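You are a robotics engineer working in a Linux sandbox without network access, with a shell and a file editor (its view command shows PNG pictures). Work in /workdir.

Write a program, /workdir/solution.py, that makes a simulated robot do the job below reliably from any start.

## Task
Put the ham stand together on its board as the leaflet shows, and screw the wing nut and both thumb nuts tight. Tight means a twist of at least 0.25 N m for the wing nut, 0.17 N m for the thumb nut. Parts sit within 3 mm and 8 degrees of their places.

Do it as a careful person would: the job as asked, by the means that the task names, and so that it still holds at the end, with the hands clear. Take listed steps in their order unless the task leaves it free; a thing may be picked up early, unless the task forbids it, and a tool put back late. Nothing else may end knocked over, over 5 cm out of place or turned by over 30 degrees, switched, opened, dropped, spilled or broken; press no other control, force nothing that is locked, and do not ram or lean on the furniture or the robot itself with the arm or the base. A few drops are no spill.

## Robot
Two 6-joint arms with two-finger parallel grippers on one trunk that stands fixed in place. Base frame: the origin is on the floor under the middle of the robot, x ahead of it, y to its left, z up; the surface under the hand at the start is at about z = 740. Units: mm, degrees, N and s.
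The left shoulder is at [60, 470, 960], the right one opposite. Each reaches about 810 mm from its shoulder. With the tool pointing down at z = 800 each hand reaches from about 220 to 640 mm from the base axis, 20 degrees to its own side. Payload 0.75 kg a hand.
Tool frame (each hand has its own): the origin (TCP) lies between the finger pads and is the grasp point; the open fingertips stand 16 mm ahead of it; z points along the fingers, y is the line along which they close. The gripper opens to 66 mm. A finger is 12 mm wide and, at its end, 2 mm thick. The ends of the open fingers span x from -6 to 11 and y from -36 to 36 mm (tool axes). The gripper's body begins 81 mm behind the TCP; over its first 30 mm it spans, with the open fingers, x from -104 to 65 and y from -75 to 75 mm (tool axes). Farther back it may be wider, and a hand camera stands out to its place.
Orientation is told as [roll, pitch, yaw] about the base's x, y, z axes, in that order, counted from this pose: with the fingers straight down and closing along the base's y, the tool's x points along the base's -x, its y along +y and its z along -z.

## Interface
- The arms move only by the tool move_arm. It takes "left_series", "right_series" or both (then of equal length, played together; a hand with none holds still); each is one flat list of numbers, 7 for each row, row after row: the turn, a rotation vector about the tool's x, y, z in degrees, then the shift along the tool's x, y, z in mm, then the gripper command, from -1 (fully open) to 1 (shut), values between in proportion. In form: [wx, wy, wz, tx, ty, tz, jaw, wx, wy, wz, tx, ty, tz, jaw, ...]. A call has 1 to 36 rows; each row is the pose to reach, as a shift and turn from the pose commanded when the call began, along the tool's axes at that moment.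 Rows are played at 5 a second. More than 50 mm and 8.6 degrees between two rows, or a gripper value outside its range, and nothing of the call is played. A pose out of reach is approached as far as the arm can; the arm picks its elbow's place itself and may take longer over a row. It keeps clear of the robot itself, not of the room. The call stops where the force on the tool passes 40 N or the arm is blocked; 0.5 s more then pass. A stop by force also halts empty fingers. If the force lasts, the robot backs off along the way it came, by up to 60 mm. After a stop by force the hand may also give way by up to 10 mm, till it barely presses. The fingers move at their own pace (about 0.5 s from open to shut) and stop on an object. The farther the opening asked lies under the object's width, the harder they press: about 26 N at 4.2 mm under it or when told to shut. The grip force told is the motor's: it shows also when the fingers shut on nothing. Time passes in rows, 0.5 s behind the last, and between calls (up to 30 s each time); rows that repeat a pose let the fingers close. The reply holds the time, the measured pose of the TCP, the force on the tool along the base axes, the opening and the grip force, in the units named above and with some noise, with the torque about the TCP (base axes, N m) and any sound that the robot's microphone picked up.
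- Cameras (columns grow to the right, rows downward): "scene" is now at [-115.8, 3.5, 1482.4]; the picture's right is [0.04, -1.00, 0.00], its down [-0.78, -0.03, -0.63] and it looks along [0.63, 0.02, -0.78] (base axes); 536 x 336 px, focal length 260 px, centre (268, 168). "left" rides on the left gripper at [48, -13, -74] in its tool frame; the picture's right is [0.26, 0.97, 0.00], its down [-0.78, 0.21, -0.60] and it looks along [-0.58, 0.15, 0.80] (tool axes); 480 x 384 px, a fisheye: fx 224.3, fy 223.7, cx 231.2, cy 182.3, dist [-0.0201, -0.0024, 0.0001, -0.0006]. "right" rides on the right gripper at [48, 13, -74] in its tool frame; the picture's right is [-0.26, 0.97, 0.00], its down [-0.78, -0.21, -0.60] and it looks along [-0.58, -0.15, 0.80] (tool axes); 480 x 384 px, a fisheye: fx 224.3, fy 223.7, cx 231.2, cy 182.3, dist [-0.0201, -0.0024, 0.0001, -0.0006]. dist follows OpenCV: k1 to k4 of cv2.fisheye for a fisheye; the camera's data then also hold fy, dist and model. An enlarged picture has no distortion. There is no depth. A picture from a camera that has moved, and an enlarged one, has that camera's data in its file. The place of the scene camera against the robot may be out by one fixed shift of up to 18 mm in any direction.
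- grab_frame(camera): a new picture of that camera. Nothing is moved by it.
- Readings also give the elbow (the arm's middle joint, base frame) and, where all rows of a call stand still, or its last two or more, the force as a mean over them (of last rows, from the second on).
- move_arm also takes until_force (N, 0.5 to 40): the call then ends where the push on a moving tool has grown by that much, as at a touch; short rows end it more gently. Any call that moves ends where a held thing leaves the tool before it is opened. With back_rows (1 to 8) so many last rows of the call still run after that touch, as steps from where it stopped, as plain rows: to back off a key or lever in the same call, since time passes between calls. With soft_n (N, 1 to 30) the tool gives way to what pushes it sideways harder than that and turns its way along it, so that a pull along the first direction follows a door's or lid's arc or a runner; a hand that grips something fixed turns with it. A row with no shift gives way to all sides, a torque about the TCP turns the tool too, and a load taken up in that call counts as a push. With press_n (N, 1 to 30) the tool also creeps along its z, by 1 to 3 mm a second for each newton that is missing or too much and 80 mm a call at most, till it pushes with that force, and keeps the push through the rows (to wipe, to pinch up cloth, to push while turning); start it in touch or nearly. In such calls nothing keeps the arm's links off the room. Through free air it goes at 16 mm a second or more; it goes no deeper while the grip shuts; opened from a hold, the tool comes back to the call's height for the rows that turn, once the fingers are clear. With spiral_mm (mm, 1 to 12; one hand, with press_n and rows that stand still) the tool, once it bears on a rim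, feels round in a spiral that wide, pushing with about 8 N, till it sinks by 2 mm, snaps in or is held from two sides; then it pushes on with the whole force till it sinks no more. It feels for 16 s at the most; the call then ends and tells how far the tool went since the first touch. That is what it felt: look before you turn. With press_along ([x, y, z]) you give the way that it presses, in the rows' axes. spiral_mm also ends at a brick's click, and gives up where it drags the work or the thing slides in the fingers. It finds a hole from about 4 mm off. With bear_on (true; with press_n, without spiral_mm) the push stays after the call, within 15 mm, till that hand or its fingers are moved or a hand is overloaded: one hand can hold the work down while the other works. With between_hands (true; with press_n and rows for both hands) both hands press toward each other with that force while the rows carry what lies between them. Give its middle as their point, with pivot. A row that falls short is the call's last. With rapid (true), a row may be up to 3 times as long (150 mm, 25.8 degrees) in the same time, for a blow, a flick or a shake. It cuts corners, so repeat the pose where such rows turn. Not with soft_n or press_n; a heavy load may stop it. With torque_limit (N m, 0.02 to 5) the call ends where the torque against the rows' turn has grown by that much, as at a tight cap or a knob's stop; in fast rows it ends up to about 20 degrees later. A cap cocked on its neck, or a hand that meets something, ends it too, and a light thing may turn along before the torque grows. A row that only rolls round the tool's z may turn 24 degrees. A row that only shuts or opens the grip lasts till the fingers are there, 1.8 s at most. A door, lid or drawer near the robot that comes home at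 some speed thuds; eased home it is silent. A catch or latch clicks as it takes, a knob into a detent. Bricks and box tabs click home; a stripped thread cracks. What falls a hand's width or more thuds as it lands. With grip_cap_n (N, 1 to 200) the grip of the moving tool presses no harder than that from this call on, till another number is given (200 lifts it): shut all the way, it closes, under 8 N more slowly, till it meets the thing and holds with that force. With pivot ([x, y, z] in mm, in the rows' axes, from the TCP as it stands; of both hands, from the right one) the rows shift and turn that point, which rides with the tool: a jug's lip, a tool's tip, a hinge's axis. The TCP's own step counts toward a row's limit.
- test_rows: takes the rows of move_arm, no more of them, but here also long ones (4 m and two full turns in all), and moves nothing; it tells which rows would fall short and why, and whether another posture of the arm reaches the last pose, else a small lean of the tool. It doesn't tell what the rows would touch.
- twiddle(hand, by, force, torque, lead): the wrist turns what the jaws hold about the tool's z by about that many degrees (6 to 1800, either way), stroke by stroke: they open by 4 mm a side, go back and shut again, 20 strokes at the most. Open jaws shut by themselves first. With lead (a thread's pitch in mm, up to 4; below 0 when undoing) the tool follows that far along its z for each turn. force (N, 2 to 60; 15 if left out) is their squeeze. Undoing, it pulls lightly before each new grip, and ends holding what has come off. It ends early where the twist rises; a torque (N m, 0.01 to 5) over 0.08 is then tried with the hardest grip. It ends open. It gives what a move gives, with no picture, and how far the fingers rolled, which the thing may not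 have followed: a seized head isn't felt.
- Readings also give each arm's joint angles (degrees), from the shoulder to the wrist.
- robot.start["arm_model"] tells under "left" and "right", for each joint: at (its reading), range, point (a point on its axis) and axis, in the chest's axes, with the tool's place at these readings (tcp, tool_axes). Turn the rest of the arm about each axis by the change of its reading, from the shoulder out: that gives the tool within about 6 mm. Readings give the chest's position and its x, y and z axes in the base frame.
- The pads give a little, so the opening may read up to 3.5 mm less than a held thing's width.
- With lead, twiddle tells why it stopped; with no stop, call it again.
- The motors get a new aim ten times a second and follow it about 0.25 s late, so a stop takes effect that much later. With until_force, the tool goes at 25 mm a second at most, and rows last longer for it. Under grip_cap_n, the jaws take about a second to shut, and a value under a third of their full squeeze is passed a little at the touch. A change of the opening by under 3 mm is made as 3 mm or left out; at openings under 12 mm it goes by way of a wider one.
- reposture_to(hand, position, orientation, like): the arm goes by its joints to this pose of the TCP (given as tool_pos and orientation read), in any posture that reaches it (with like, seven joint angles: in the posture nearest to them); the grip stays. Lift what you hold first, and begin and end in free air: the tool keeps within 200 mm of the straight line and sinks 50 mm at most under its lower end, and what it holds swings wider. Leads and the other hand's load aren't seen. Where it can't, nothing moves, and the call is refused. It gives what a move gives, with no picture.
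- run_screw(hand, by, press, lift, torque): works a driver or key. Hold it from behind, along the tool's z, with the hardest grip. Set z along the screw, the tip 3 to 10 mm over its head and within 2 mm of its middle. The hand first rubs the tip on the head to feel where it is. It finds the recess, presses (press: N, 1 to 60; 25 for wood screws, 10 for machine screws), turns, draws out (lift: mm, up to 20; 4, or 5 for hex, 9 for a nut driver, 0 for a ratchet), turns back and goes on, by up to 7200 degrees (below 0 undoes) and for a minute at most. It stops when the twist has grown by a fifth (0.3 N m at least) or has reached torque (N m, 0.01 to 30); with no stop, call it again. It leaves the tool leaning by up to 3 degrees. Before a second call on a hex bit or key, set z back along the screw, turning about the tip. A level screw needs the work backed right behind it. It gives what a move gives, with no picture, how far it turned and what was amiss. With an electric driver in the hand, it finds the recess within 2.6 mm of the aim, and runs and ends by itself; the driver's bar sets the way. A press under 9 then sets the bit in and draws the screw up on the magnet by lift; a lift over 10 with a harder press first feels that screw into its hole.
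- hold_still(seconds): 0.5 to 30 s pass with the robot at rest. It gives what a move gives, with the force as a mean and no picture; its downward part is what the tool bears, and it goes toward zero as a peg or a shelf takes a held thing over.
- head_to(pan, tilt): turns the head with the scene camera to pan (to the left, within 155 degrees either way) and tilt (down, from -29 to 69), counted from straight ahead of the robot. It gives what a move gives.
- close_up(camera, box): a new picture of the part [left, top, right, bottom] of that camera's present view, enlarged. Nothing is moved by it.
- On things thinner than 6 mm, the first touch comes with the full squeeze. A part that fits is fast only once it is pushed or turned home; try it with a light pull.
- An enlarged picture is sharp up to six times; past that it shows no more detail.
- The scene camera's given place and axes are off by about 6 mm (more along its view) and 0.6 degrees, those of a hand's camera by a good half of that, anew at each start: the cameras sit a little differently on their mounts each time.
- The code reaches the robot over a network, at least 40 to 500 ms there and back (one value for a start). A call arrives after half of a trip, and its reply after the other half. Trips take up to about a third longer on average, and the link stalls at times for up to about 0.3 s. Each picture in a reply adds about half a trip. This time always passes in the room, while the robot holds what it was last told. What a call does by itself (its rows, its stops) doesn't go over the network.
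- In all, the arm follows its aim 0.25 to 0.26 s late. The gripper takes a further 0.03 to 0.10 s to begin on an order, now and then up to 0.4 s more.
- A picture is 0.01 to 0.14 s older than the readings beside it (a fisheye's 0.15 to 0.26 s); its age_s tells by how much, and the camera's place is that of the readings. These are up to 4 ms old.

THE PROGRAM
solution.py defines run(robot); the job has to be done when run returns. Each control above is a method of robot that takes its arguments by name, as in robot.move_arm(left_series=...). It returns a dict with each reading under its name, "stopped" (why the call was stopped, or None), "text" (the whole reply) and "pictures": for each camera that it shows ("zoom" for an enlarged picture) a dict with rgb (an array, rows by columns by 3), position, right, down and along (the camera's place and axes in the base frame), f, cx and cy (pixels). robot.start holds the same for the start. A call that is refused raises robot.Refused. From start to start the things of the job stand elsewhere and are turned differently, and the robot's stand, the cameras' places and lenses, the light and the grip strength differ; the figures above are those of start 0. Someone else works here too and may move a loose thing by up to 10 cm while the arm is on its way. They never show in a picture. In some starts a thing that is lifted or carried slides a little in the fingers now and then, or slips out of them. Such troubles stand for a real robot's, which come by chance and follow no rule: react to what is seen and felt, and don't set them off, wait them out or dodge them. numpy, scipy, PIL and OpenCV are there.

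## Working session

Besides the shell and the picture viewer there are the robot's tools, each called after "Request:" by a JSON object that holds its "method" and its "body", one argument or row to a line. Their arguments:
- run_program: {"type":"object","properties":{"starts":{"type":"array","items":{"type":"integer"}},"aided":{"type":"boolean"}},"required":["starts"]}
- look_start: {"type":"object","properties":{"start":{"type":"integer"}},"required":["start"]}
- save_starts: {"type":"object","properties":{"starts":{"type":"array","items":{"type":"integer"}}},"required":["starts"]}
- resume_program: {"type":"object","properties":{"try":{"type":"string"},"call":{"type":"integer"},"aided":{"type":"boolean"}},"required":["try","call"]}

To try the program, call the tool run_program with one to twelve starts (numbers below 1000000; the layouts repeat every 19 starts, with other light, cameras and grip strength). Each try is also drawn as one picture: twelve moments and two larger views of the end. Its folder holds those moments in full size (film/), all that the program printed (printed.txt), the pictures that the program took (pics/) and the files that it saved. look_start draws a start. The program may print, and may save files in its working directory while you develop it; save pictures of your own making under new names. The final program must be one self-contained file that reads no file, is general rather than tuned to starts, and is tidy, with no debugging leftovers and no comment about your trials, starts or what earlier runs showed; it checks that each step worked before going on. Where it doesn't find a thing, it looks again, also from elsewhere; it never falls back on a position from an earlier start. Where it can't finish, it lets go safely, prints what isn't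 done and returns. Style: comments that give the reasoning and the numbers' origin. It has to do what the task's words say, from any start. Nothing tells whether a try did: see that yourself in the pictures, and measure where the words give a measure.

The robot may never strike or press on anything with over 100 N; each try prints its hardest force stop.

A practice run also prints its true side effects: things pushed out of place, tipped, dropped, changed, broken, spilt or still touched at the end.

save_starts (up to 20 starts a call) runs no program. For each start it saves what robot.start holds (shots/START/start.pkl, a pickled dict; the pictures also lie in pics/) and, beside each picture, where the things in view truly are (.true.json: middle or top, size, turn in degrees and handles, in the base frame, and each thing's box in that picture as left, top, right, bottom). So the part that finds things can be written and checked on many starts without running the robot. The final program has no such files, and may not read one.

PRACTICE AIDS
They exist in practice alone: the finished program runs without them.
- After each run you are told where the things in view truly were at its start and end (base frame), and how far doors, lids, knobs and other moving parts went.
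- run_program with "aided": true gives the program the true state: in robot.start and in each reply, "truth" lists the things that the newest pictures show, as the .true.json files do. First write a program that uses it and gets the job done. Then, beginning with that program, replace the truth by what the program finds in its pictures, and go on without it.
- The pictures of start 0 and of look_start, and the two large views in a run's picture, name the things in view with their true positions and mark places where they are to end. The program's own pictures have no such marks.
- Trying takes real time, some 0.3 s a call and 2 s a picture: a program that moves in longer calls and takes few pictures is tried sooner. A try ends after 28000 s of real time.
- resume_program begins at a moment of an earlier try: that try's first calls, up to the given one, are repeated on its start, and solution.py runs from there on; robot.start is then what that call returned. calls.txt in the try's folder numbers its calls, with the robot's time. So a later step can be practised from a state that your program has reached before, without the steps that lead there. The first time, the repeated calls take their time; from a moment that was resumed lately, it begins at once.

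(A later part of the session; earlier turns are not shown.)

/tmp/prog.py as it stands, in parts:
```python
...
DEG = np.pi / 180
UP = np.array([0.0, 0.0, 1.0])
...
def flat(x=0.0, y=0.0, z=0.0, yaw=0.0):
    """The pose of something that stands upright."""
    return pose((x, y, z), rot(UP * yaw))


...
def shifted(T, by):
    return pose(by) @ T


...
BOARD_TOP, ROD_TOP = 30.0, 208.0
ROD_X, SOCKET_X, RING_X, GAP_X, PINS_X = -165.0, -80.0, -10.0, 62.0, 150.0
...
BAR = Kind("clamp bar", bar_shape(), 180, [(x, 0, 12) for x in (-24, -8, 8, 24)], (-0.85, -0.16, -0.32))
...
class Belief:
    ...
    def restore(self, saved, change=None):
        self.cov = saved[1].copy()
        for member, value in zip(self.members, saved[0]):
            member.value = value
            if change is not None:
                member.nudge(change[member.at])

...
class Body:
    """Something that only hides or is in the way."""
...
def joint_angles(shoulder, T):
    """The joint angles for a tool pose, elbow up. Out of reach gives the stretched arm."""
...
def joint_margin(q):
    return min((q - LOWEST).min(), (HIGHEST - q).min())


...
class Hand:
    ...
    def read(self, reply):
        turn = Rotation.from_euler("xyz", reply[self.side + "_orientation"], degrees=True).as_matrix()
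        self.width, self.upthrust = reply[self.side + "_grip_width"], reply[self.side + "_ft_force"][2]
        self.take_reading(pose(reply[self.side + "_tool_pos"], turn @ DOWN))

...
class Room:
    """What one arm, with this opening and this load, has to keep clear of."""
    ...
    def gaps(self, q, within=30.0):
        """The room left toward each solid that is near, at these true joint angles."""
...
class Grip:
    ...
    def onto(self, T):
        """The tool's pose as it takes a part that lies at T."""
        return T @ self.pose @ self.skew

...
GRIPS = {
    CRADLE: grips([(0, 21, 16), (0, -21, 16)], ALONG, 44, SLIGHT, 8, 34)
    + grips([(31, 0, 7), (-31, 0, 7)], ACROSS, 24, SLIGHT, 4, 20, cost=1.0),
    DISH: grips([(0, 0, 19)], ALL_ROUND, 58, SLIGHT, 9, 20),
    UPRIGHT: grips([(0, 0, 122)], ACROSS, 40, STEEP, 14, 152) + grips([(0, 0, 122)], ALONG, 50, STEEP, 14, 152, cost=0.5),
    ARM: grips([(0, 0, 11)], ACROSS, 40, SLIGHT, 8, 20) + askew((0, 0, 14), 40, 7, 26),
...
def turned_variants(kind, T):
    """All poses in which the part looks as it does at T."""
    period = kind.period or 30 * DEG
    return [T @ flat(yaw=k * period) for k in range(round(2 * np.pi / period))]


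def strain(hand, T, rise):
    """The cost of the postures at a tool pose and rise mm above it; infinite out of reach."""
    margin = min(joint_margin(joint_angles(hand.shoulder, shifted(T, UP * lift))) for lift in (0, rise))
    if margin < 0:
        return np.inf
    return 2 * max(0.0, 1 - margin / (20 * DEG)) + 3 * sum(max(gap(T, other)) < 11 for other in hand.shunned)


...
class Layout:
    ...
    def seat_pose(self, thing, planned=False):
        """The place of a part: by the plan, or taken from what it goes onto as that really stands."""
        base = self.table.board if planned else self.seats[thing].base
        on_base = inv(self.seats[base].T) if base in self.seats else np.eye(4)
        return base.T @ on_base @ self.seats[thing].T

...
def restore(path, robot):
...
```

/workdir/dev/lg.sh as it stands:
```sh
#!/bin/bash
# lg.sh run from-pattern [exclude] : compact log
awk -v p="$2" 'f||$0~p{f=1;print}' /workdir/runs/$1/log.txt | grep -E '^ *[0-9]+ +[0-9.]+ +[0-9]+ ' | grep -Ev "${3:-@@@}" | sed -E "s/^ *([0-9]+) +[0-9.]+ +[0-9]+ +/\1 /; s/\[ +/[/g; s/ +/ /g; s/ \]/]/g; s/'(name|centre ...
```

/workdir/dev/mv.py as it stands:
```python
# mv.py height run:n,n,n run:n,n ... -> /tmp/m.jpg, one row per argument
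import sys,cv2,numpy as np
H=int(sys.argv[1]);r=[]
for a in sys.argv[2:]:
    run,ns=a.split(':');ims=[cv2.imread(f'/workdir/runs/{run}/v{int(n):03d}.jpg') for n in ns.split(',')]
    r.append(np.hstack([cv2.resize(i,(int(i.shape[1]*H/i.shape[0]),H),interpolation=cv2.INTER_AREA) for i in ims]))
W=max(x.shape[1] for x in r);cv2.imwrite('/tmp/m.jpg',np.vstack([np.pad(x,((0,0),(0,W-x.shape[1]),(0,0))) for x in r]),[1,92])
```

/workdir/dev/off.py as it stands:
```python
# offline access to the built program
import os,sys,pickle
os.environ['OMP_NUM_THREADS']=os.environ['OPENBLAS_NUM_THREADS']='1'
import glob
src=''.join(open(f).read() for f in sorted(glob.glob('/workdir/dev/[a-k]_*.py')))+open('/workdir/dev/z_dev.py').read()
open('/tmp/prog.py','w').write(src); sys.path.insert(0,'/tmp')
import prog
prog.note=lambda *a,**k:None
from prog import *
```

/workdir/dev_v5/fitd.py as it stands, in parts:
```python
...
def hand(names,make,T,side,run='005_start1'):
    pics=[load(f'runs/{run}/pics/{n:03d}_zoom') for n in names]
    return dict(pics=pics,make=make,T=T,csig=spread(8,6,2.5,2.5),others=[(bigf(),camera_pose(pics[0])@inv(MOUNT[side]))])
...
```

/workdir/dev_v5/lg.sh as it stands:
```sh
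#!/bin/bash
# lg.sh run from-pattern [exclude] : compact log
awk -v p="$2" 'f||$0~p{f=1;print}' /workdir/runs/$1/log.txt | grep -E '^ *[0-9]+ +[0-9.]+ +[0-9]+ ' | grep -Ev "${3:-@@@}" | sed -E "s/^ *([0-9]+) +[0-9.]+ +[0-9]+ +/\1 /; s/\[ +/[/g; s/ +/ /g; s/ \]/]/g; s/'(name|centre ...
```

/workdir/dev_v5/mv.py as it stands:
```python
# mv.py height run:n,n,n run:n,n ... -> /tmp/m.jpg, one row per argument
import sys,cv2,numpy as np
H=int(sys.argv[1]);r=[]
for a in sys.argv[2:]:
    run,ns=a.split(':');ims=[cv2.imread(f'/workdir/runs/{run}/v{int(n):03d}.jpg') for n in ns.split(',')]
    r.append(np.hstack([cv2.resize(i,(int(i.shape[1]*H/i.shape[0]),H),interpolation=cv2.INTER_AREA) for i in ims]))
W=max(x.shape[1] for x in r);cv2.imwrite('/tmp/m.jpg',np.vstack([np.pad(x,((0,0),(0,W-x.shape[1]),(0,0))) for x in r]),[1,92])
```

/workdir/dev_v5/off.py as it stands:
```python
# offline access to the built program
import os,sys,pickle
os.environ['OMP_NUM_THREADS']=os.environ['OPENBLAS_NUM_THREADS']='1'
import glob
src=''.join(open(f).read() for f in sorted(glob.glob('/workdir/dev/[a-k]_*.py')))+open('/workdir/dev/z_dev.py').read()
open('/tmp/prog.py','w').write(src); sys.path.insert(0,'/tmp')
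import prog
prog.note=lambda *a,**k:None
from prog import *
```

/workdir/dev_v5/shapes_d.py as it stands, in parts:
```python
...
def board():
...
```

View /workdir/runs/032_start70/film/11_1012s.png

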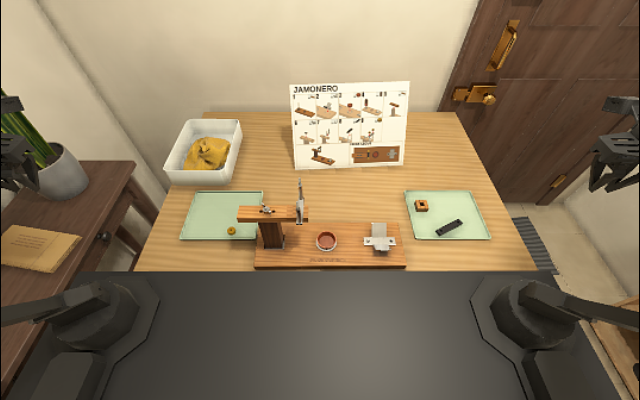

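```bash
cd /workdir/dev; cat > t27.py <<'EOF'
from off import *
job=restore('/workdir/runs/032_start70/ck_s6.pkl',None);tb,L=job.table,job.layout
bar=tb.bar
print([(t.name,t.T[:3,3].round()) for t in tb.known], len(tb.clutter))
order=list(L.seats); earlier=order[:order.index(bar)]
bodies=L.bodies(bar,*earlier)+[Body(L.seat_pose(t,planned=True),t.shape) for t in earlier]
T=L.seat_pose(bar,planned=True)
def who(hand,bodies,opening,tool,rise):
    out=[]
    for b in bodies:
        r=Room(hand,[b],opening)
        m=min(r.gaps(joint_angles(hand.shoulder,shifted(tool,UP*l))).min() for l in np.linspace(0,rise,4))
        if m<5: out.append((getattr(b,'name','?'),b.T[:3,3].round(),round(m,1)))
    return out
h=job.hands[1]
for g in GRIPS[BAR]:
  for U in turned_variants(BAR,T):
    s1=strain(h,g.onto(bar.T),g.rise+30); s2=strain(h,U@g.pose,36)
    if s1<np.inf and s2<np.inf:
        print(g.lean,g.opening,round(g.cost,1),round(s1,1),round(s2,1),who(h,bodies+[Body(bar.T,bar.shape)],g.opening,g.onto(bar.T),g.rise+30),who(h,bodies+[Body(U,bar.shape)],g.opening,U@g.pose,g.rise+30))
print('left from gap')
h=job.hands[0]
for yaw in (90,):
  for y in (-22,0,22):
    S=tb.board.T@flat(GAP_X,y,BOARD_TOP,yaw*DEG)
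    for g in GRIPS[BAR]:
        q=joint_angles(h.shoulder,g.onto(S))
        if joint_margin(q)>-8*DEG and g.opening>30: print(y,g.lean,(q/DEG).round(),round(strain(h,g.onto(S),g.rise+30),1),who(h,L.bodies(bar),g.opening,g.onto(S),g.rise+30))
EOF
python3 t27.py | cut -c1-260
```

```text
[('board', array([305., -43., 739.])), ('tray', array([423., 307., 740.])), ('tray', array([ 432., -430.,  740.])), ('upright', array([303., 122., 769.])), ('arm', array([303., 107., 909.])), ('dish', array([305., -33., 769.])), ('cradle', array([ 307., -193.,
24 34 1.0 0.1 1.2 [('tray', array([ 432., -430.,  740.]), np.float64(0.1))] []
-24 34 2.0 0.0 1.5 [('tray', array([ 432., -430.,  740.]), np.float64(-0.3))] []
36 34 1.4 0.0 0.0 [('tray', array([ 432., -430.,  740.]), np.float64(-0.3))] []
24 34 1.0 0.0 1.2 [('tray', array([ 432., -430.,  740.]), np.float64(0.0))] []
-24 34 2.0 0.1 1.5 [('tray', array([ 432., -430.,  740.]), np.float64(-0.2))] []
36 34 1.4 0.0 0.0 [('tray', array([ 432., -430.,  740.]), np.float64(-0.4))] []
24 28 2.0 0.1 1.2 [('tray', array([ 432., -430.,  740.]), np.float64(0.2)), ('?', array([ 376., -429.,  746.]), np.float64(3.9))] [('?', array([304.,  37., 991.]), np.float64(3.9))]
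-24 28 3.0 0.0 1.5 [('tray', array([ 432., -430.,  740.]), np.float64(-0.2)), ('?', array([ 376., -429.,  746.]), np.float64(3.9))] [('?', array([304.,  37., 991.]), np.float64(3.9))]
36 28 2.4 0.0 0.0 [('tray', array([ 432., -430.,  740.]), np.float64(-0.2)), ('?', array([ 376., -429.,  746.]), np.float64(3.9))] [('?', array([304.,  37., 991.]), np.float64(3.9))]
24 28 2.0 0.0 1.2 [('tray', array([ 432., -430.,  740.]), np.float64(0.1)), ('?', array([ 376., -429.,  746.]), np.float64(3.9))] [('?', array([304.,  37., 991.]), np.float64(3.9))]
-24 28 3.0 0.1 1.5 [('tray', array([ 432., -430.,  740.]), np.float64(-0.1)), ('?', array([ 376., -429.,  746.]), np.float64(3.9))] [('?', array([304.,  37., 991.]), np.float64(3.9))]
36 28 2.4 0.0 0.0 [('tray', array([ 432., -430.,  740.]), np.float64(-0.3)), ('?', array([ 376., -429.,  746.]), np.float64(3.9))] [('?', array([304.,  37., 991.]), np.float64(3.9))]
24 34 2.5 0.2 1.7 [('tray', array([ 432., -430.,  740.]), np.float64(-0.1))] []
-24 34 3.5 0.0 1.0 [('tray', array([ 432., -430.,  740.]), np.float64(-0.5))] []
36 34 2.9 0.0 0.1 [('tray', array([ 432., -430.,  740.]), np.float64(-0.6))] []
24 34 2.5 0.0 0.8 [('tray', array([ 432., -430.,  740.]), np.float64(-0.2))] []
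36 34 2.9 0.0 0.0 [('tray', array([ 432., -430.,  740.]), np.float64(-0.6))] []
24 34 2.5 0.0 0.8 [('tray', array([ 432., -430.,  740.]), np.float64(0.3))] []
36 34 2.9 0.0 0.0 [('tray', array([ 432., -430.,  740.]), np.float64(-0.1))] []
24 34 2.5 0.0 1.7 [('tray', array([ 432., -430.,  740.]), np.float64(0.3))] []
-24 34 3.5 0.0 1.0 [('tray', array([ 432., -430.,  740.]), np.float64(0.0))] []
36 34 2.9 0.0 0.1 [('tray', array([ 432., -430.,  740.]), np.float64(-0.1))] []
24 28 3.5 0.2 1.7 [('tray', array([ 432., -430.,  740.]), np.float64(-0.1)), ('?', array([ 376., -429.,  746.]), np.float64(3.9))] [('?', array([304.,  37., 991.]), np.float64(3.9))]
-24 28 4.5 0.0 1.0 [('tray', array([ 432., -430.,  740.]), np.float64(-0.4)), ('?', array([ 376., -429.,  746.]), np.float64(3.9))] [('?', array([304.,  37., 991.]), np.float64(3.9))]
36 28 3.9 0.0 0.1 [('tray', array([ 432., -430.,  740.]), np.float64(-0.5)), ('?', array([ 376., -429.,  746.]), np.float64(3.9))] [('?', array([304.,  37., 991.]), np.float64(3.9))]
24 28 3.5 0.0 0.8 [('tray', array([ 432., -430.,  740.]), np.float64(-0.1)), ('?', array([ 376., -429.,  746.]), np.float64(3.9))] [('?', array([304.,  37., 991.]), np.float64(3.9))]
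36 28 3.9 0.0 0.0 [('tray', array([ 432., -430.,  740.]), np.float64(-0.5)), ('?', array([ 376., -429.,  746.]), np.float64(3.9))] [('?', array([304.,  37., 991.]), np.float64(3.9))]
24 28 3.5 0.0 0.8 [('tray', array([ 432., -430.,  740.]), np.float64(0.4)), ('?', array([ 376., -429.,  746.]), np.float64(3.9))] [('?', array([304.,  37., 991.]), np.float64(3.9))]
36 28 3.9 0.0 0.0 [('tray', array([ 432., -430.,  740.]), np.float64(-0.0)), ('?', array([ 376., -429.,  746.]), np.float64(3.9))] [('?', array([304.,  37., 991.]), np.float64(3.9))]
24 28 3.5 0.0 1.7 [('tray', array([ 432., -430.,  740.]), np.float64(0.3)), ('?', array([ 376., -429.,  746.]), np.float64(3.9))] [('?', array([304.,  37., 991.]), np.float64(3.9))]
-24 28 4.5 0.0 1.0 [('tray', array([ 432., -430.,  740.]), np.float64(0.1)), ('?', array([ 376., -429.,  746.]), np.float64(3.9))] [('?', array([304.,  37., 991.]), np.float64(3.9))]
36 28 3.9 0.0 0.1 [('tray', array([ 432., -430.,  740.]), np.float64(-0.0)), ('?', array([ 376., -429.,  746.]), np.float64(3.9))] [('?', array([304.,  37., 991.]), np.float64(3.9))]
left from gap
-22 -24 [-76.  66. -56.  24.  75. -82.] inf [('board', array([305., -43., 739.]), np.float64(1.2))]
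-22 12 [-73.  71. -67.  12.  83. 105.] inf [('board', array([305., -43., 739.]), np.float64(-8.4)), ('tray', array([423., 307., 740.]), np.float64(-8.4)), ('tray', array([ 432., -430.,  740.]), np.float64(-8.4)), ('upright', array([303., 122., 769.]), np.float
-22 24 [-77.  66. -54.  24.  74.  97.] inf [('board', array([305., -43., 739.]), np.float64(-30.3)), ('tray', array([423., 307., 740.]), np.float64(-30.3)), ('tray', array([ 432., -430.,  740.]), np.float64(-30.3)), ('upright', array([303., 122., 769.]), np.fl
-22 36 [-80.  65. -49.  38.  72.  87.] inf [('board', array([305., -43., 739.]), np.float64(-45.9)), ('tray', array([423., 307., 740.]), np.float64(-45.9)), ('tray', array([ 432., -430.,  740.]), np.float64(-45.9)), ('upright', array([303., 122., 769.]), np.fl
-22 -12 [-74.  69. -63.  12.  81. -76.] inf [('board', array([305., -43., 739.]), np.float64(2.0))]
-22 -24 [-78.  65. -52.  24.  74. -85.] inf [('board', array([305., -43., 739.]), np.float64(-4.4)), ('tray', array([423., 307., 740.]), np.float64(-4.4)), ('tray', array([ 432., -430.,  740.]), np.float64(-4.4)), ('upright', array([303., 122., 769.]), np.floa
-22 12 [-75.  68. -60.  12.  80. 103.] inf [('board', array([305., -43., 739.]), np.float64(-8.4)), ('tray', array([423., 307., 740.]), np.float64(-8.4)), ('tray', array([ 432., -430.,  740.]), np.float64(-8.4)), ('upright', array([303., 122., 769.]), np.float
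-22 24 [-79.  64. -51.  25.  74.  94.] inf [('board', array([305., -43., 739.]), np.float64(-35.7)), ('tray', array([423., 307., 740.]), np.float64(-35.7)), ('tray', array([ 432., -430.,  740.]), np.float64(-35.7)), ('upright', array([303., 122., 769.]), np.fl
-22 36 [-82.  65. -47.  38.  72.  85.] inf [('board', array([305., -43., 739.]), np.float64(-53.7)), ('tray', array([423., 307., 740.]), np.float64(-53.7)), ('tray', array([ 432., -430.,  740.]), np.float64(-53.7)), ('upright', array([303., 122., 769.]), np.fl
-22 -24 [-75.  69. -60.  24.  76. -80.] inf [('board', array([305., -43., 739.]), np.float64(1.2))]
-22 24 [-75.  68. -58.  24.  76.  99.] inf [('board', array([305., -43., 739.]), np.float64(-19.3)), ('tray', array([423., 307., 740.]), np.float64(-19.3)), ('tray', array([ 432., -430.,  740.]), np.float64(-19.3)), ('upright', array([303., 122., 769.]), np.fl
-22 36 [-79.  67. -51.  38.  71.  89.] inf [('board', array([305., -43., 739.]), np.float64(-36.9)), ('tray', array([423., 307., 740.]), np.float64(-36.9)), ('tray', array([ 432., -430.,  740.]), np.float64(-36.9)), ('upright', array([303., 122., 769.]), np.fl
-22 0 [-68.  59. -45.  -4.  65. 113.] 1.5 [('board', array([305., -43., 739.]), np.float64(2.1))]
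-22 0 [-67.  60. -46.  -5.  66. -66.] 1.6 [('board', array([305., -43., 739.]), np.float64(2.1))]
0 -24 [-74.  69. -61.  24.  77. -79.] inf [('board', array([305., -43., 739.]), np.float64(1.2))]
0 24 [-75.  69. -59.  24.  76. 100.] inf [('board', array([305., -43., 739.]), np.float64(-15.3)), ('tray', array([423., 307., 740.]), np.float64(-15.3)), ('tray', array([ 432., -430.,  740.]), np.float64(-15.3)), ('upright', array([303., 122., 769.]), np.floa
0 36 [-78.  67. -52.  37.  71.  90.] inf [('board', array([305., -43., 739.]), np.float64(-34.0)), ('tray', array([423., 307., 740.]), np.float64(-34.0)), ('tray', array([ 432., -430.,  740.]), np.float64(-34.0)), ('upright', array([303., 122., 769.]), np.floa
0 -24 [-76.  67. -57.  24.  75. -82.] inf [('board', array([305., -43., 739.]), np.float64(1.2))]
0 24 [-76.  66. -55.  24.  75.  97.] inf [('board', array([305., -43., 739.]), np.float64(-26.3)), ('tray', array([423., 307., 740.]), np.float64(-26.3)), ('tray', array([ 432., -430.,  740.]), np.float64(-26.3)), ('upright', array([303., 122., 769.]), np.floa
0 36 [-80.  66. -49.  38.  71.  87.] inf [('board', array([305., -43., 739.]), np.float64(-41.9)), ('tray', array([423., 307., 740.]), np.float64(-41.9)), ('tray', array([ 432., -430.,  740.]), np.float64(-41.9)), ('upright', array([303., 122., 769.]), np.floa
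0 24 [-73.  72. -66.  23.  78. 102.] inf [('board', array([305., -43., 739.]), np.float64(-3.5)), ('tray', array([423., 307., 740.]), np.float64(-3.5)), ('tray', array([ 432., -430.,  740.]), np.float64(-3.5)), ('upright', array([303., 122., 769.]), np.float64
0 36 [-77.  68. -55.  37.  72.  92.] inf [('board', array([305., -43., 739.]), np.float64(-23.0)), ('tray', array([423., 307., 740.]), np.float64(-23.0)), ('tray', array([ 432., -430.,  740.]), np.float64(-23.0)), ('upright', array([303., 122., 769.]), np.floa
0 0 [-66.  62. -50.  -5.  68. 115.] 1.8 [('board', array([305., -43., 739.]), np.float64(2.1))]
0 0 [-65.  63. -53.  -5.  69. -65.] 1.9 [('board', array([305., -43., 739.]), np.float64(2.1))]
22 36 [-76.  69. -56.  37.  72.  93.] inf [('board', array([305., -43., 739.]), np.float64(-22.1)), ('tray', array([423., 307., 740.]), np.float64(-22.1)), ('tray', array([ 432., -430.,  740.]), np.float64(-22.1)), ('upright', array([303., 122., 769.]), np.flo
22 -24 [-74.  70. -63.  24.  77. -79.] inf [('board', array([305., -43., 739.]), np.float64(1.2))]
22 24 [-74.  69. -61.  24.  76. 100.] inf [('board', array([305., -43., 739.]), np.float64(-11.3)), ('tray', array([423., 307., 740.]), np.float64(-11.3)), ('tray', array([ 432., -430.,  740.]), np.float64(-11.3)), ('upright', array([303., 122., 769.]), np.flo
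22 36 [-78.  67. -52.  37.  71.  90.] inf [('board', array([305., -43., 739.]), np.float64(-30.0)), ('tray', array([423., 307., 740.]), np.float64(-30.0)), ('tray', array([ 432., -430.,  740.]), np.float64(-30.0)), ('upright', array([303., 122., 769.]), np.flo
22 36 [-75.  71. -60.  37.  73.  95.] inf [('board', array([305., -43., 739.]), np.float64(-9.0)), ('tray', array([423., 307., 740.]), np.float64(-9.0)), ('tray', array([ 432., -430.,  740.]), np.float64(-9.0)), ('upright', array([303., 122., 769.]), np.float6
22 0 [-64.  66. -59.  -5.  72. 117.] inf [('board', array([305., -43., 739.]), np.float64(2.1))]
22 0 [-63.  68. -62.  -5.  74. -63.] inf [('board', array([305., -43., 739.]), np.float64(2.1))]
```

```bash
cd /workdir; for n in 57 58 66 68 70 71 72 73 74 75 78 81; do echo -n "$n: "; grep -E "fetch yoke" runs/032_start$n/log.txt | sed -E 's/^ *[0-9]+ +[0-9.]+ +[0-9]+ +//' | tr '\n' ';'; awk '/fetch yoke/{f=1} /fitted yoke/{f=0} f' runs/032_start$n/log.txt | grep -oE "(left|right) [0-9.]+ yoke:[0-9]+" | head -8 | sed -E 's/(left|right) //; s/yoke://' | tr '\n' ','; echo; done; W=170 dev/lg.sh 032_start71 'fetch yoke' 'arrive|travel|checkpoint|TRUTH' | head -70
```

```text
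57: fetch yoke right lean 30 w 11 cost 1.90 [ 490. -318.  748.] to [344.  85. 911.];0.78 203,0.83 226,0.82 117,0.85 114,0.92 114,0.88 114,0.88 114,0.85 112,
58: fetch yoke right lean 45 w 11 cost 2.40 [ 392. -203.  748.] to [308. 159. 910.];0.76 155,0.74 150,0.82 110,0.76 95,0.74 97,0.73 97,0.75 96,0.65 97,
66: fetch yoke right lean 30 w 11 cost 2.10 [ 491. -301.  748.] to [343.  94. 911.];0.78 134,0.77 179,0.72 128,0.74 126,0.84 126,0.81 126,0.82 126,0.61 126,
68: fetch yoke right lean 30 w 11 cost 1.90 [ 446. -304.  748.] to [317.  92. 911.];0.74 193,0.61 199,0.67 199,0.60 121,0.46 71,0.81 125,0.55 121,0.82 127,
70: fetch yoke right lean 15 w 11 cost 1.20 [ 460. -357.  748.] to [305.  37. 910.];0.80 226,0.79 202,0.77 69,0.71 93,0.71 96,0.71 98,0.69 90,0.61 84,
71: fetch yoke right lean 0 w 11 cost 0.40 [ 422. -355.  748.] to [ 372. -115.  912.];0.83 442,0.82 377,0.85 152,0.74 59,0.61 43,0.72 27,0.68 40,0.85 27,
72: fetch yoke right lean 45 w 11 cost 2.40 [ 488. -259.  748.] to [354. 126. 911.];0.84 152,0.84 172,0.75 121,0.75 114,0.76 116,0.77 116,0.79 116,0.36 114,
73: fetch yoke right lean 30 w 11 cost 2.20 [ 490. -299.  748.] to [344.  97. 911.];0.84 231,0.88 232,0.76 126,0.80 121,0.86 121,0.85 121,0.51 121,0.84 119,
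74: fetch yoke right lean 15 w 11 cost 1.70 [ 442. -350.  748.] to [298.  47. 911.];0.72 243,0.72 236,0.71 237,0.67 67,0.69 66,0.78 107,0.76 107,0.70 107,
75: 
78: fetch yoke right lean 30 w 11 cost 2.40 [ 498. -301.  748.] to [343.  99. 912.];0.64 187,0.73 187,0.76 183,0.82 118,0.82 117,0.82 117,0.80 116,0.50 116,
81: fetch yoke right lean 55 w 11 cost 3.60 [ 498. -201.  748.] to [365. 159. 911.];0.93 145,0.93 154,0.91 117,0.79 103,0.80 102,0.80 103,0.76 102,0.76 102,
460 fetch yoke right lean 0 w 11 cost 0.40 [422. -355. 748.] to [372. -115. 912.]
462 v224 right 0.83 yoke:442:0.83 moved [1.43 0.38]
464 v225 right 0.82 yoke:377:0.82 moved [0.33 0.14]
467 v226 right 0.85 yoke:152:0.85 moved [0.69 0.28]
467 grasp yoke miss [0.21 0.18 0.58] 0.23
468 width 10.20 of 11 22.70
470 v227 right 0.74 yoke:59:0.74 moved [0.98 0.8]
470 in hand [-10. -33.6 53.9] 10.20
472 v228 right 0.61 yoke:43:0.61 moved [0.34 0.65]
472 v229 right 0.72 yoke:27:0.72 moved [3.34 3.08]
472 v230 right 0.68 yoke:40:0.68 moved [8.58 8.4]
472 v231 right 0.85 yoke:27:0.85 moved [5.37 5.55]
472 in hand [-7.7 -32.3 46.6] 10.20
472 v232 right 0.84 board:42:0.76 dish:15:0.77 upright:43:0.88 arm:79:0.92 wing nut:33:0.75 moved [0.63 0.34]
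473 v233 scene 0.86 board:37:0.94 dish:42:0.78 arm:128:0.94 wing nut:85:0.84 yoke:53:0.70 moved [0.76 0.01]
473 line up yoke [-2.32 3.37 18.23] miss 7.42 doubt 1.06
476 v234 right 0.82 yoke:24:0.82 moved [0.31 0.91]
476 in hand [-7.7 -32.3 46.7] 10.50
476 v235 right 0.86 board:63:0.80 dish:25:0.78 upright:53:0.90 arm:76:0.95 wing nut:36:0.79 moved [0.61 0.23]
477 v236 scene 0.88 board:37:0.95 dish:46:0.90 arm:122:0.96 wing nut:93:0.84 yoke:34:0.59 moved [0.16 0.05]
477 line up yoke [0.62 -0.4 4.17] miss 1.12 doubt 0.94
479 v237 right 0.51 yoke:27:0.51 moved [0.55 0.21]
479 v238 right 0.76 yoke:29:0.76 moved [11.6 16.91]
479 in hand [-19.1 -34.3 48.6] 10.50
479 v239 right 0.87 board:51:0.78 dish:23:0.82 upright:52:0.89 arm:77:0.97 wing nut:36:0.79 moved [0.42 0.1]
480 v240 scene 0.89 board:37:0.96 dish:46:0.89 arm:123:0.96 wing nut:95:0.84 yoke:60:0.78 moved [0.07 0.02]
480 line up yoke [8.07 -6.96 2.2] miss 14.06 doubt 0.94
484 v241 right 0.61 yoke:29:0.61 moved [0.34 0.41]
484 v242 right 0.86 yoke:36:0.86 moved [3.19 3.35]
484 in hand [-19.3 -32.5 50.] 10.50
484 v243 right 0.82 board:28:0.73 upright:41:0.74 arm:73:0.93 wing nut:34:0.77 moved [2.64 0.4]
485 v244 scene 0.82 board:37:0.95 dish:48:0.99 arm:133:0.89 wing nut:96:0.83 yoke:76:0.51 moved [0.08 0.02]
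485 line up yoke [4.13 1.48 1.32] miss 5.17 doubt 0.81
487 v245 right 0.80 yoke:36:0.80 moved [0.29 0.16]
487 in hand [-20.9 -32.8 48.3] 10.50
487 v246 right 0.85 board:28:0.78 upright:42:0.82 arm:69:0.94 wing nut:33:0.78 moved [0.48 0.05]
488 v247 scene 0.78 board:37:0.96 dish:48:0.99 arm:126:0.91 wing nut:96:0.84 yoke:156:0.54 moved [0.02 0.02]
488 line up yoke [-0.87 -0.52 0.54] miss 1.45 doubt 0.60
493 v248 right 0.81 yoke:37:0.81 moved [0.52 0.33]
493 in hand [-20.5 -33.4 48.2] 10.50
493 v249 right 0.85 board:28:0.76 upright:42:0.79 arm:69:0.95 wing nut:33:0.80 moved [0.3 0.08]
494 v250 scene 0.79 board:38:0.95 dish:48:1.00 arm:124:0.93 wing nut:98:0.79 yoke:151:0.56 moved [0.01 0.02]
494 line up yoke [0.07 -0.46 1.54] miss 0.67 doubt 0.56
495 entered yoke [0.32 -0.44 18.64] of 18 5.50
496 v251 right 0.75 yoke:36:0.75 moved [0.46 0.18]
496 in hand [-20.6 -33.4 48.5] 10.50
496 v252 right 0.85 board:28:0.74 upright:42:0.78 arm:70:0.93 wing nut:33:0.84 moved [0.21 0.04]
497 v253 scene 0.80 board:37:0.95 dish:48:0.98 arm:126:0.93 wing nut:95:0.83 yoke:153:0.57 moved [0.02 0.]
499 v254 right 0.82 yoke:37:0.82 moved [0.09 0.02]
499 in hand [-20.1 -33.5 48.6] 10.50
499 v255 right 0.83 board:28:0.78 upright:42:0.74 arm:67:0.91 wing nut:32:0.81 moved [0.64 0.06]
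500 v256 scene 0.81 board:37:0.96 dish:46:0.98 arm:129:0.94 wing nut:86:0.88 yoke:143:0.57 moved [0.15 0.03]
500 line up yoke [-0.77 -0.16 11.66] miss 2.85 doubt 0.53
504 v257 right 0.82 yoke:35:0.82 moved [0.44 0.31]
504 in hand [-20.2 -33.5 48.5] 10.50
504 v258 right 0.81 board:28:0.74 upright:41:0.69 arm:68:0.91 wing nut:33:0.84 moved [0.26 0.05]
505 v259 scene 0.81 board:37:0.97 dish:46:1.00 arm:123:0.94 wing nut:94:0.83 yoke:149:0.59 moved [0.08 0.02]
505 line up yoke [0.5 -0.72 3.32] miss 0.96 doubt 0.52
506 entered yoke [0.55 -0.52 17.99] of 18 5.20
507 v260 right 0.84 yoke:35:0.84 moved [0.53 0.33]
507 in hand [-19.9 -33.6 49.1] 10.50
507 v261 right 0.86 board:28:0.82 upright:41:0.75 arm:71:0.93 wing nut:33:0.85 moved [0.3 0.07]
508 v262 scene 0.80 board:37:0.95 dish:48:1.00 arm:127:0.92 wing nut:100:0.84 yoke:153:0.57 moved [0.06 0.02]
510 v263 right 0.83 yoke:35:0.83 moved [0.22 0.14]
510 in hand [-19.7 -33.7 48.9] 10.50
510 v264 right 0.85 board:28:0.71 upright:41:0.82 arm:68:0.90 wing nut:32:0.90 moved [0.58 0.07]
511 v265 scene 0.81 board:37:0.96 dish:46:0.99 arm:129:0.92 wing nut:86:0.84 yoke:142:0.59 moved [0.13 0.01]
511 line up yoke [-1.37 -0.26 12.57] miss 3.89 doubt 0.51
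515 v266 right 0.81 yoke:35:0.81 moved [0.18 0.11]
515 in hand [-19.7 -33.8 48.7] 10.50
```

```bash
cd /workdir; python3 dev/mv.py 330 032_start71:227,228,229,231,233,234,236,238,239
```

```text
(no output)
```

View /tmp/m.jpg

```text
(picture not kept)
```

```bash
cd /workdir; cat > dev/t28.py <<'EOF'
import re,glob,collections,numpy as np,sys
H=collections.defaultdict(list);S=collections.defaultdict(list)
for f in glob.glob(f'/workdir/runs/{sys.argv[1]}_start*/log.txt'):
    if '032_start71' in f: continue
    L=open(f).read().splitlines()
    for i,l in enumerate(L):
        if 'in hand' in l and i+2<len(L):
            m=re.findall(r'([a-z ]+):(\d+):([\d.]+)',L[i-1])
            if not m: continue
            name=m[-1][0].strip()
            H[name].append((int(m[-1][1]),float(m[-1][2])))
            for k in (2,3):
                if i+k<len(L) and ' scene ' in L[i+k]:
                    m=[x for x in re.findall(r'([a-z ]+):(\d+):([\d.]+)',L[i+k]) if x[0].strip()==name]
                    S[name].append((int(m[-1][1]),float(m[-1][2])) if m else (0,np.nan)); break
for n in H:
    h,s=np.array(H[n]),np.array(S[n])
    print(f'{n:10s} hand n',np.percentile(h[:,0],[0,10,50]).round(),'sup',np.percentile(h[:,1],[0,10,50]).round(2),'| scene n',np.percentile(s[:,0],[0,10,50,90]).round(),'sup',np.nanpercentile(s[:,1],[0,10,50]).round(2))
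EOF
python3 dev/t28.py 032; grep -n "fit_edges\|def find\|def tints\|def free_places\|def ground\|def is_level" dev/d_table.py; cat dev/d_table.py
```

```text
cradle     hand n [ 84.  94. 104.] sup [0.77 0.8  0.87] | scene n [ 44.  77.  92. 189.] sup [0.71 0.72 0.78]
dish       hand n [164. 167. 182.] sup [0.81 0.86 0.92] | scene n [ 0.  0. 39. 56.] sup [0.63 0.76 0.86]
upright    hand n [130. 140. 151.] sup [0.78 0.82 0.91] | scene n [130. 135. 148. 177.] sup [0.83 0.9  0.96]
arm        hand n [101. 104. 109.] sup [0.81 0.86 0.9 ] | scene n [158. 169. 191. 214.] sup [0.88 0.91 0.95]
wing nut   hand n [ 88. 101. 118.] sup [0.77 0.81 0.86] | scene n [26. 27. 32. 38.] sup [0.57 0.7  0.78]
clamp bar  hand n [62. 67. 96.] sup [0.75 0.84 0.91] | scene n [ 41.  58.  80. 104.] sup [0.68 0.76 0.83]
thumb nut  hand n [ 80.  88. 147.] sup [0.9  0.96 0.98] | scene n [18. 22. 27. 34.] sup [0.74 0.86 0.9 ]
yoke       hand n [ 38.  95. 114.] sup [0.57 0.74 0.79] | scene n [ 14.  33. 119. 134.] sup [0.62 0.65 0.71]
67:    def ground(self, points):
75:    def tints(self, view):
153:    def find(self, view, thing, tints, blockers=()):
166:            for seen in fit_edges(self.belief, view, [thing], others + [thing]):
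201:    def free_places(self, room):
209:    def is_level(self, points):


# ---------------------------------------------------------------------------
# The things on the table, and finding them
# ---------------------------------------------------------------------------
TABLE_AREA = (190, 700), (-660, 700)    # x and y: what the two hands can reach of it


class Thing(Frame):
    def __init__(self, belief, kind):
        super().__init__(belief, flat(), np.zeros(6))
        self.kind, self.shape, self.name = kind, kind.shape, kind.name
        self.found = False

    @property
    def middle(self):
        return carry(self.T, UP * min(self.kind.height, 60) / 2)


class Body:
    """Something that only hides or is in the way."""

    def __init__(self, T, shape, veil=0.0):
        self.T, self.shape, self.veil = T, shape, veil


def stitch(whole, tiles):
    """One large picture from enlarged ones, each brought to the exposure of the whole view."""
    def mapping(p, f, cx, cy):
        k = f / p["f"]
        return np.array([[k, 0, cx - 0.5 - k * (p["cx"] - 0.5)], [0, k, cy - 0.5 - k * (p["cy"] - 0.5)]])

    f = min(p["f"] for p in tiles)
    first = np.min([-np.array([p["cx"], p["cy"]]) * f / p["f"] for p in tiles], axis=0)
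    last = np.max([(p["rgb"].shape[1::-1] - np.array([p["cx"], p["cy"]])) * f / p["f"] for p in tiles], axis=0)
    size = (last - first).astype(int)
    rgb = np.zeros((size[1], size[0], 3), np.float32)
    for p in tiles:
        same = cv2.warpAffine(whole["rgb"], mapping(whole, p["f"], p["cx"], p["cy"]), p["rgb"].shape[1::-1],
                              borderMode=cv2.BORDER_REPLICATE)
        matched = (p["rgb"] * same.mean((0, 1)) / p["rgb"].mean((0, 1))).astype(np.float32)
        cv2.warpAffine(matched, mapping(p, f, *-first), tuple(size), rgb, cv2.INTER_LINEAR, cv2.BORDER_TRANSPARENT)
    return dict(tiles[0], rgb=rgb, f=f, cx=-first[0], cy=-first[1])


def table_grid(step):
    (x0, x1), (y0, y1) = TABLE_AREA
    x, y = np.mgrid[x0:x1:step, y0:y1:step]
    return np.dstack([x, y, np.full(x.shape, TABLE_Z)])


class Table:
    def __init__(self, belief):
        self.belief = belief
        self.board, *self.trays = (Thing(belief, kind) for kind in (BOARD, TRAY, TRAY))
        self.upright, self.arm, self.dish, self.cradle, self.yoke, self.bar, self.wing_nut, *self.nuts = (
            Thing(belief, kind)
            for kind in (UPRIGHT, ARM, DISH, CRADLE, YOKE, BAR, WING_NUT, THUMB_NUT, THUMB_NUT))
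        # Large things first: what they cover and hide is then known for the small ones.
        self.bare, self.clutter, self.edge = None, [], TABLE_AREA[0][0]
        self.things = [m for m in belief.members if isinstance(m, Thing)]

    @property
    def known(self):
        return [t for t in self.things if t.found]

    def ground(self, points):
        """The height of what there is to stand on at these places."""
        z = np.full(len(points), TABLE_Z)
        for thing, half, top in [(t, (116, 96), TRAY_FLOOR) for t in self.trays] + [(self.board, (220, 75), BOARD_TOP)]:
            if thing.found:
                z[(abs(carry(inv(thing.T), points)[:, :2]) < half).all(1)] = TABLE_Z + top
        return z

    def tints(self, view):
        """Brightness, redness and yellowness of each pixel against the table's, as
        logarithms. Light and colour cast cancel out of them."""
        points = table_grid(12).reshape(-1, 3)
        uv = view.project(points[self.ground(points) == TABLE_Z])
        samples = view.colour(uv[view.contains(uv)]) + 5
        wood = samples[samples[:, 0] / samples[:, 2] > 1.4]     # the trays and the floor are greyer
        wood = wood if len(wood) > 20 else samples
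        ratio = np.log((view.rgb + 5) / np.median(wood[wood[:, 0] >= np.median(wood[:, 0]) * 0.7], axis=0))
        return np.dstack([ratio.mean(2), ratio[..., 0] - ratio[..., 1], ratio[..., 1] - ratio[..., 2]])

    @staticmethod
    def covered(view, things):
        """The pixels that these things cover."""
        mask = np.zeros(view.size[::-1], np.uint8)
        for thing in things:
            for corners in thing.shape.corners:
                uv = view.project(carry(thing.T, corners))
                cv2.fillConvexPoly(mask, cv2.convexHull(np.clip(uv, -2000, 4000).round().astype(np.int32)), 1)
        return mask > 0

    def beside_rim(self, points, within):
        near = np.zeros(len(points), bool)
        for tray in self.trays:
            if tray.found:
                near |= abs((abs(carry(inv(tray.T), points)[:, :2]) - (117, 97)).max(1)) < within
        return near

    def candidates(self, view, thing, likeness, step, count=40):
        """Poses at which both the colour and the outline of the thing show."""
        kind, eye = thing.kind, view.camera.T[:3, 3]
        places = table_grid(step).reshape(-1, 3)
        places[:, 2] = self.ground(places) + (HOLDER[2, 3] - TRAY_FLOOR) * (kind is YOKE)
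        uv = view.project(places + UP * kind.probes[:, 2].mean())
        keep = view.contains(uv)
        if kind in (TRAY, BOARD):
            keep &= places[:, 2] == TABLE_Z
        if kind.radius < 25:    # a small thing is all edges: plain places can be left out
            keep &= sample(cv2.blur(view.response(0).max(0), (15, 15)), uv) > 0.12
        for other in self.known:
            keep &= other.shape.distance(carry(inv(other.T), places + 7 * UP)) > 0
        places = places[keep]
        stances = [(flat(yaw=yaw), places) for yaw in np.arange(0, kind.period + 1e-6, step / kind.radius)]
        if kind.radius < 25:    # and it may lean on a tray's rim
            leaning = places[self.beside_rim(places, kind.radius + 3)]
            stances += [(flat(yaw=yaw) @ kind.resting((0, 25, 0)), leaning) for yaw in np.arange(24) * 15 * DEG]
        results = []
        for turn, places in stances:
            colour = sample(likeness, view.project(places[:, None] + carry(turn, kind.probes))).mean(1)
            likely = np.flatnonzero(colour > 0.25)
            bands = places[likely, 1] // 250    # within a band the same edges face the camera
            for band in np.unique(bands):
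                some = likely[bands == band]
                own_eye = carry(inv(turn), eye - places[some].mean(0))
                points, tangents, _ = kind.shape.edges(own_eye, kind.radius / 8)
                shown = ~kind.shape.hides(own_eye, points, -0.25)
                points, tangents = carry(turn, points[shown]), tangents[shown] @ turn[:3, :3].T
                typical = places[some].mean(0) + points
                along = view.project(typical + tangents) - view.project(typical)
                reach = int(np.clip(0.6 * step * np.median(norm(along)), 1, 10))
                outline = view.score(view.project(places[some, None] + points), along[:, ::-1] * (1, -1), reach)
                merit = outline.mean(1) * (1 + colour[some])
                results += [(merit[k], shifted(turn, places[some[k]])) for k in np.argsort(-merit)[:12]]
        chosen, ends = [], kind.radius * np.array([(1, 0, 0), (0, 0, 1)])
        for _, T in sorted(results, key=lambda r: -r[0]):
            if len(chosen) < count and all(norm(carry(T, ends) - carry(U, ends)).max() > 2.5 * step for U in chosen):
                chosen.append(T)
        return chosen

    def suppose(self, view, thing, T, step):
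        """Let the thing be where the view shows the pose T, give or take a step."""
        askew = thing.kind.radius < 50 and self.beside_rim(T[None, :3, 3], thing.kind.radius + 3)[0]
        turn = step / thing.kind.radius / DEG * bool(thing.kind.period)
        thing.put(T, spread(40, 0.6, 4, turn) if askew else spread(40, 0.4, 0.2, turn))
        across = np.linalg.svd([T[:3, 3] - view.camera.T[:3, 3]])[2][1:]
        twist = thing.jacobian() - view.camera.jacobian()
        self.belief.measure(across @ motion_of(T[:3, 3]) @ twist, np.zeros(2), [0.7 * step] * 2)

    def find(self, view, thing, tints, blockers=()):
        """Search the whole view for a thing; True if it shows there."""
        thing.found, kind = False, thing.kind
        others = self.known + list(blockers)
        likeness = np.exp(-0.5 * (((tints - kind.tint) / kind.tint_spread) ** 2).sum(2)).astype(np.float32)
        standing = [t for t in others if t not in self.trays and t is not self.board]
        likeness[self.covered(view, standing)] = 0.25
        step = np.clip(kind.radius / 10, 2.5, 12.0)
        before, best = self.belief.save(), (0.0, None)
        for k, T in enumerate(self.candidates(view, thing, likeness, step)):
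            if k >= 6 and best[0] > 0.65:   # a faint thing may rank behind many strong edges
                break
            self.suppose(view, thing, T, step)
            for seen in fit_edges(self.belief, view, [thing], others + [thing]):
                colour = sample(likeness, view.project(carry(thing.T, kind.probes))).mean()
                shown = len(seen.points) / len(Sighting(view, thing, [thing]).points)
                quality = seen.matched.mean() * min(1.0, 0.6 + 0.8 * colour) * min(1.0, 0.6 + 0.6 * shown)
                best = max(best, (quality, self.belief.save()), key=lambda b: b[0])
            self.belief.restore(before)
        note("find", thing.name, round(best[0], 2), level=2)  # DEV
        if best[0] > 0.55:
            self.belief.restore(best[1])
            thing.found = True
        return thing.found

    def map_ground(self, view, tints):
        """Where the table is bare, where its near edge is, and what else stands on it."""
        grid = table_grid(5)
        uv = view.project(grid)
        light, red, yellow = np.moveaxis(sample(cv2.blur(tints, (3, 3)), uv), -1, 0)
        wood = (light > -0.55) & (abs(red) < 0.08) & (abs(yellow) < 0.12) & view.contains(uv)
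        self.bare = cv2.distanceTransform(np.pad(wood, 1).astype(np.uint8), cv2.DIST_L2, 5)[1:-1, 1:-1] * 5
        middle = abs(grid[0, :, 1]) < 150
        self.edge = grid[int(np.median((wood & (light > -0.3))[:, middle].argmax(0))), 0, 0] + 2
        # Pale things behind the work rise from where they meet the table: behind the board
        # the leaflet (265 high), beside it the wash basket (80 high).
        pale = (yellow < -0.13) & (light > -0.9) & ~sample(self.covered(view, self.known), uv)
        pale = cv2.morphologyEx(pale.astype(np.uint8), cv2.MORPH_OPEN, np.ones((5, 5), np.uint8)) > 0
        pale &= np.cumsum(wood, axis=0) > 8     # with table before it, unlike the floor beside
        wall = Shape()
        for first in range(0, grid.shape[1], 8):
            foot = grid[:, first:first + 8][pale[:, first:first + 8]]
            if len(foot):
                x, y = foot[:, 0].min(), foot[foot[:, 0] < foot[:, 0].min() + 150, 1]
                height = 270 if abs(y.mean() - self.board.T[1, 3]) < 290 else 82
                wall.box((x - 8, x + 150), (y.min() - 10, y.max() + 10), (TABLE_Z, TABLE_Z + height))
        self.clutter = [Body(np.eye(4), wall)] if wall.solids else []

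    def free_places(self, room):
        """Places on the bare table or a tray's floor with so much level room about them."""
        places = table_grid(5)[::3, ::3].reshape(-1, 3)
        places[:, 2] = self.ground(places)
        on_table = (places[:, 2] == TABLE_Z) & (self.bare[::3, ::3].ravel() > room)
        on_tray = (places[:, 2] == TABLE_Z + TRAY_FLOOR) & ~self.beside_rim(places, room + 3)
        return places[on_table | on_tray]

    def is_level(self, points):
        """Whether the ground under all these points is of one height, off the rims and the edge."""
        return np.ptp(self.ground(points)) == 0 and not self.beside_rim(points, 8).any() and points[:, 0].min() > self.edge + 10


def sample(image, uv):
    u, v = np.moveaxis(np.clip(np.round(uv), 0, np.array(image.shape[1::-1]) - 1).astype(int), -1, 0)
    return image[v, u]
```

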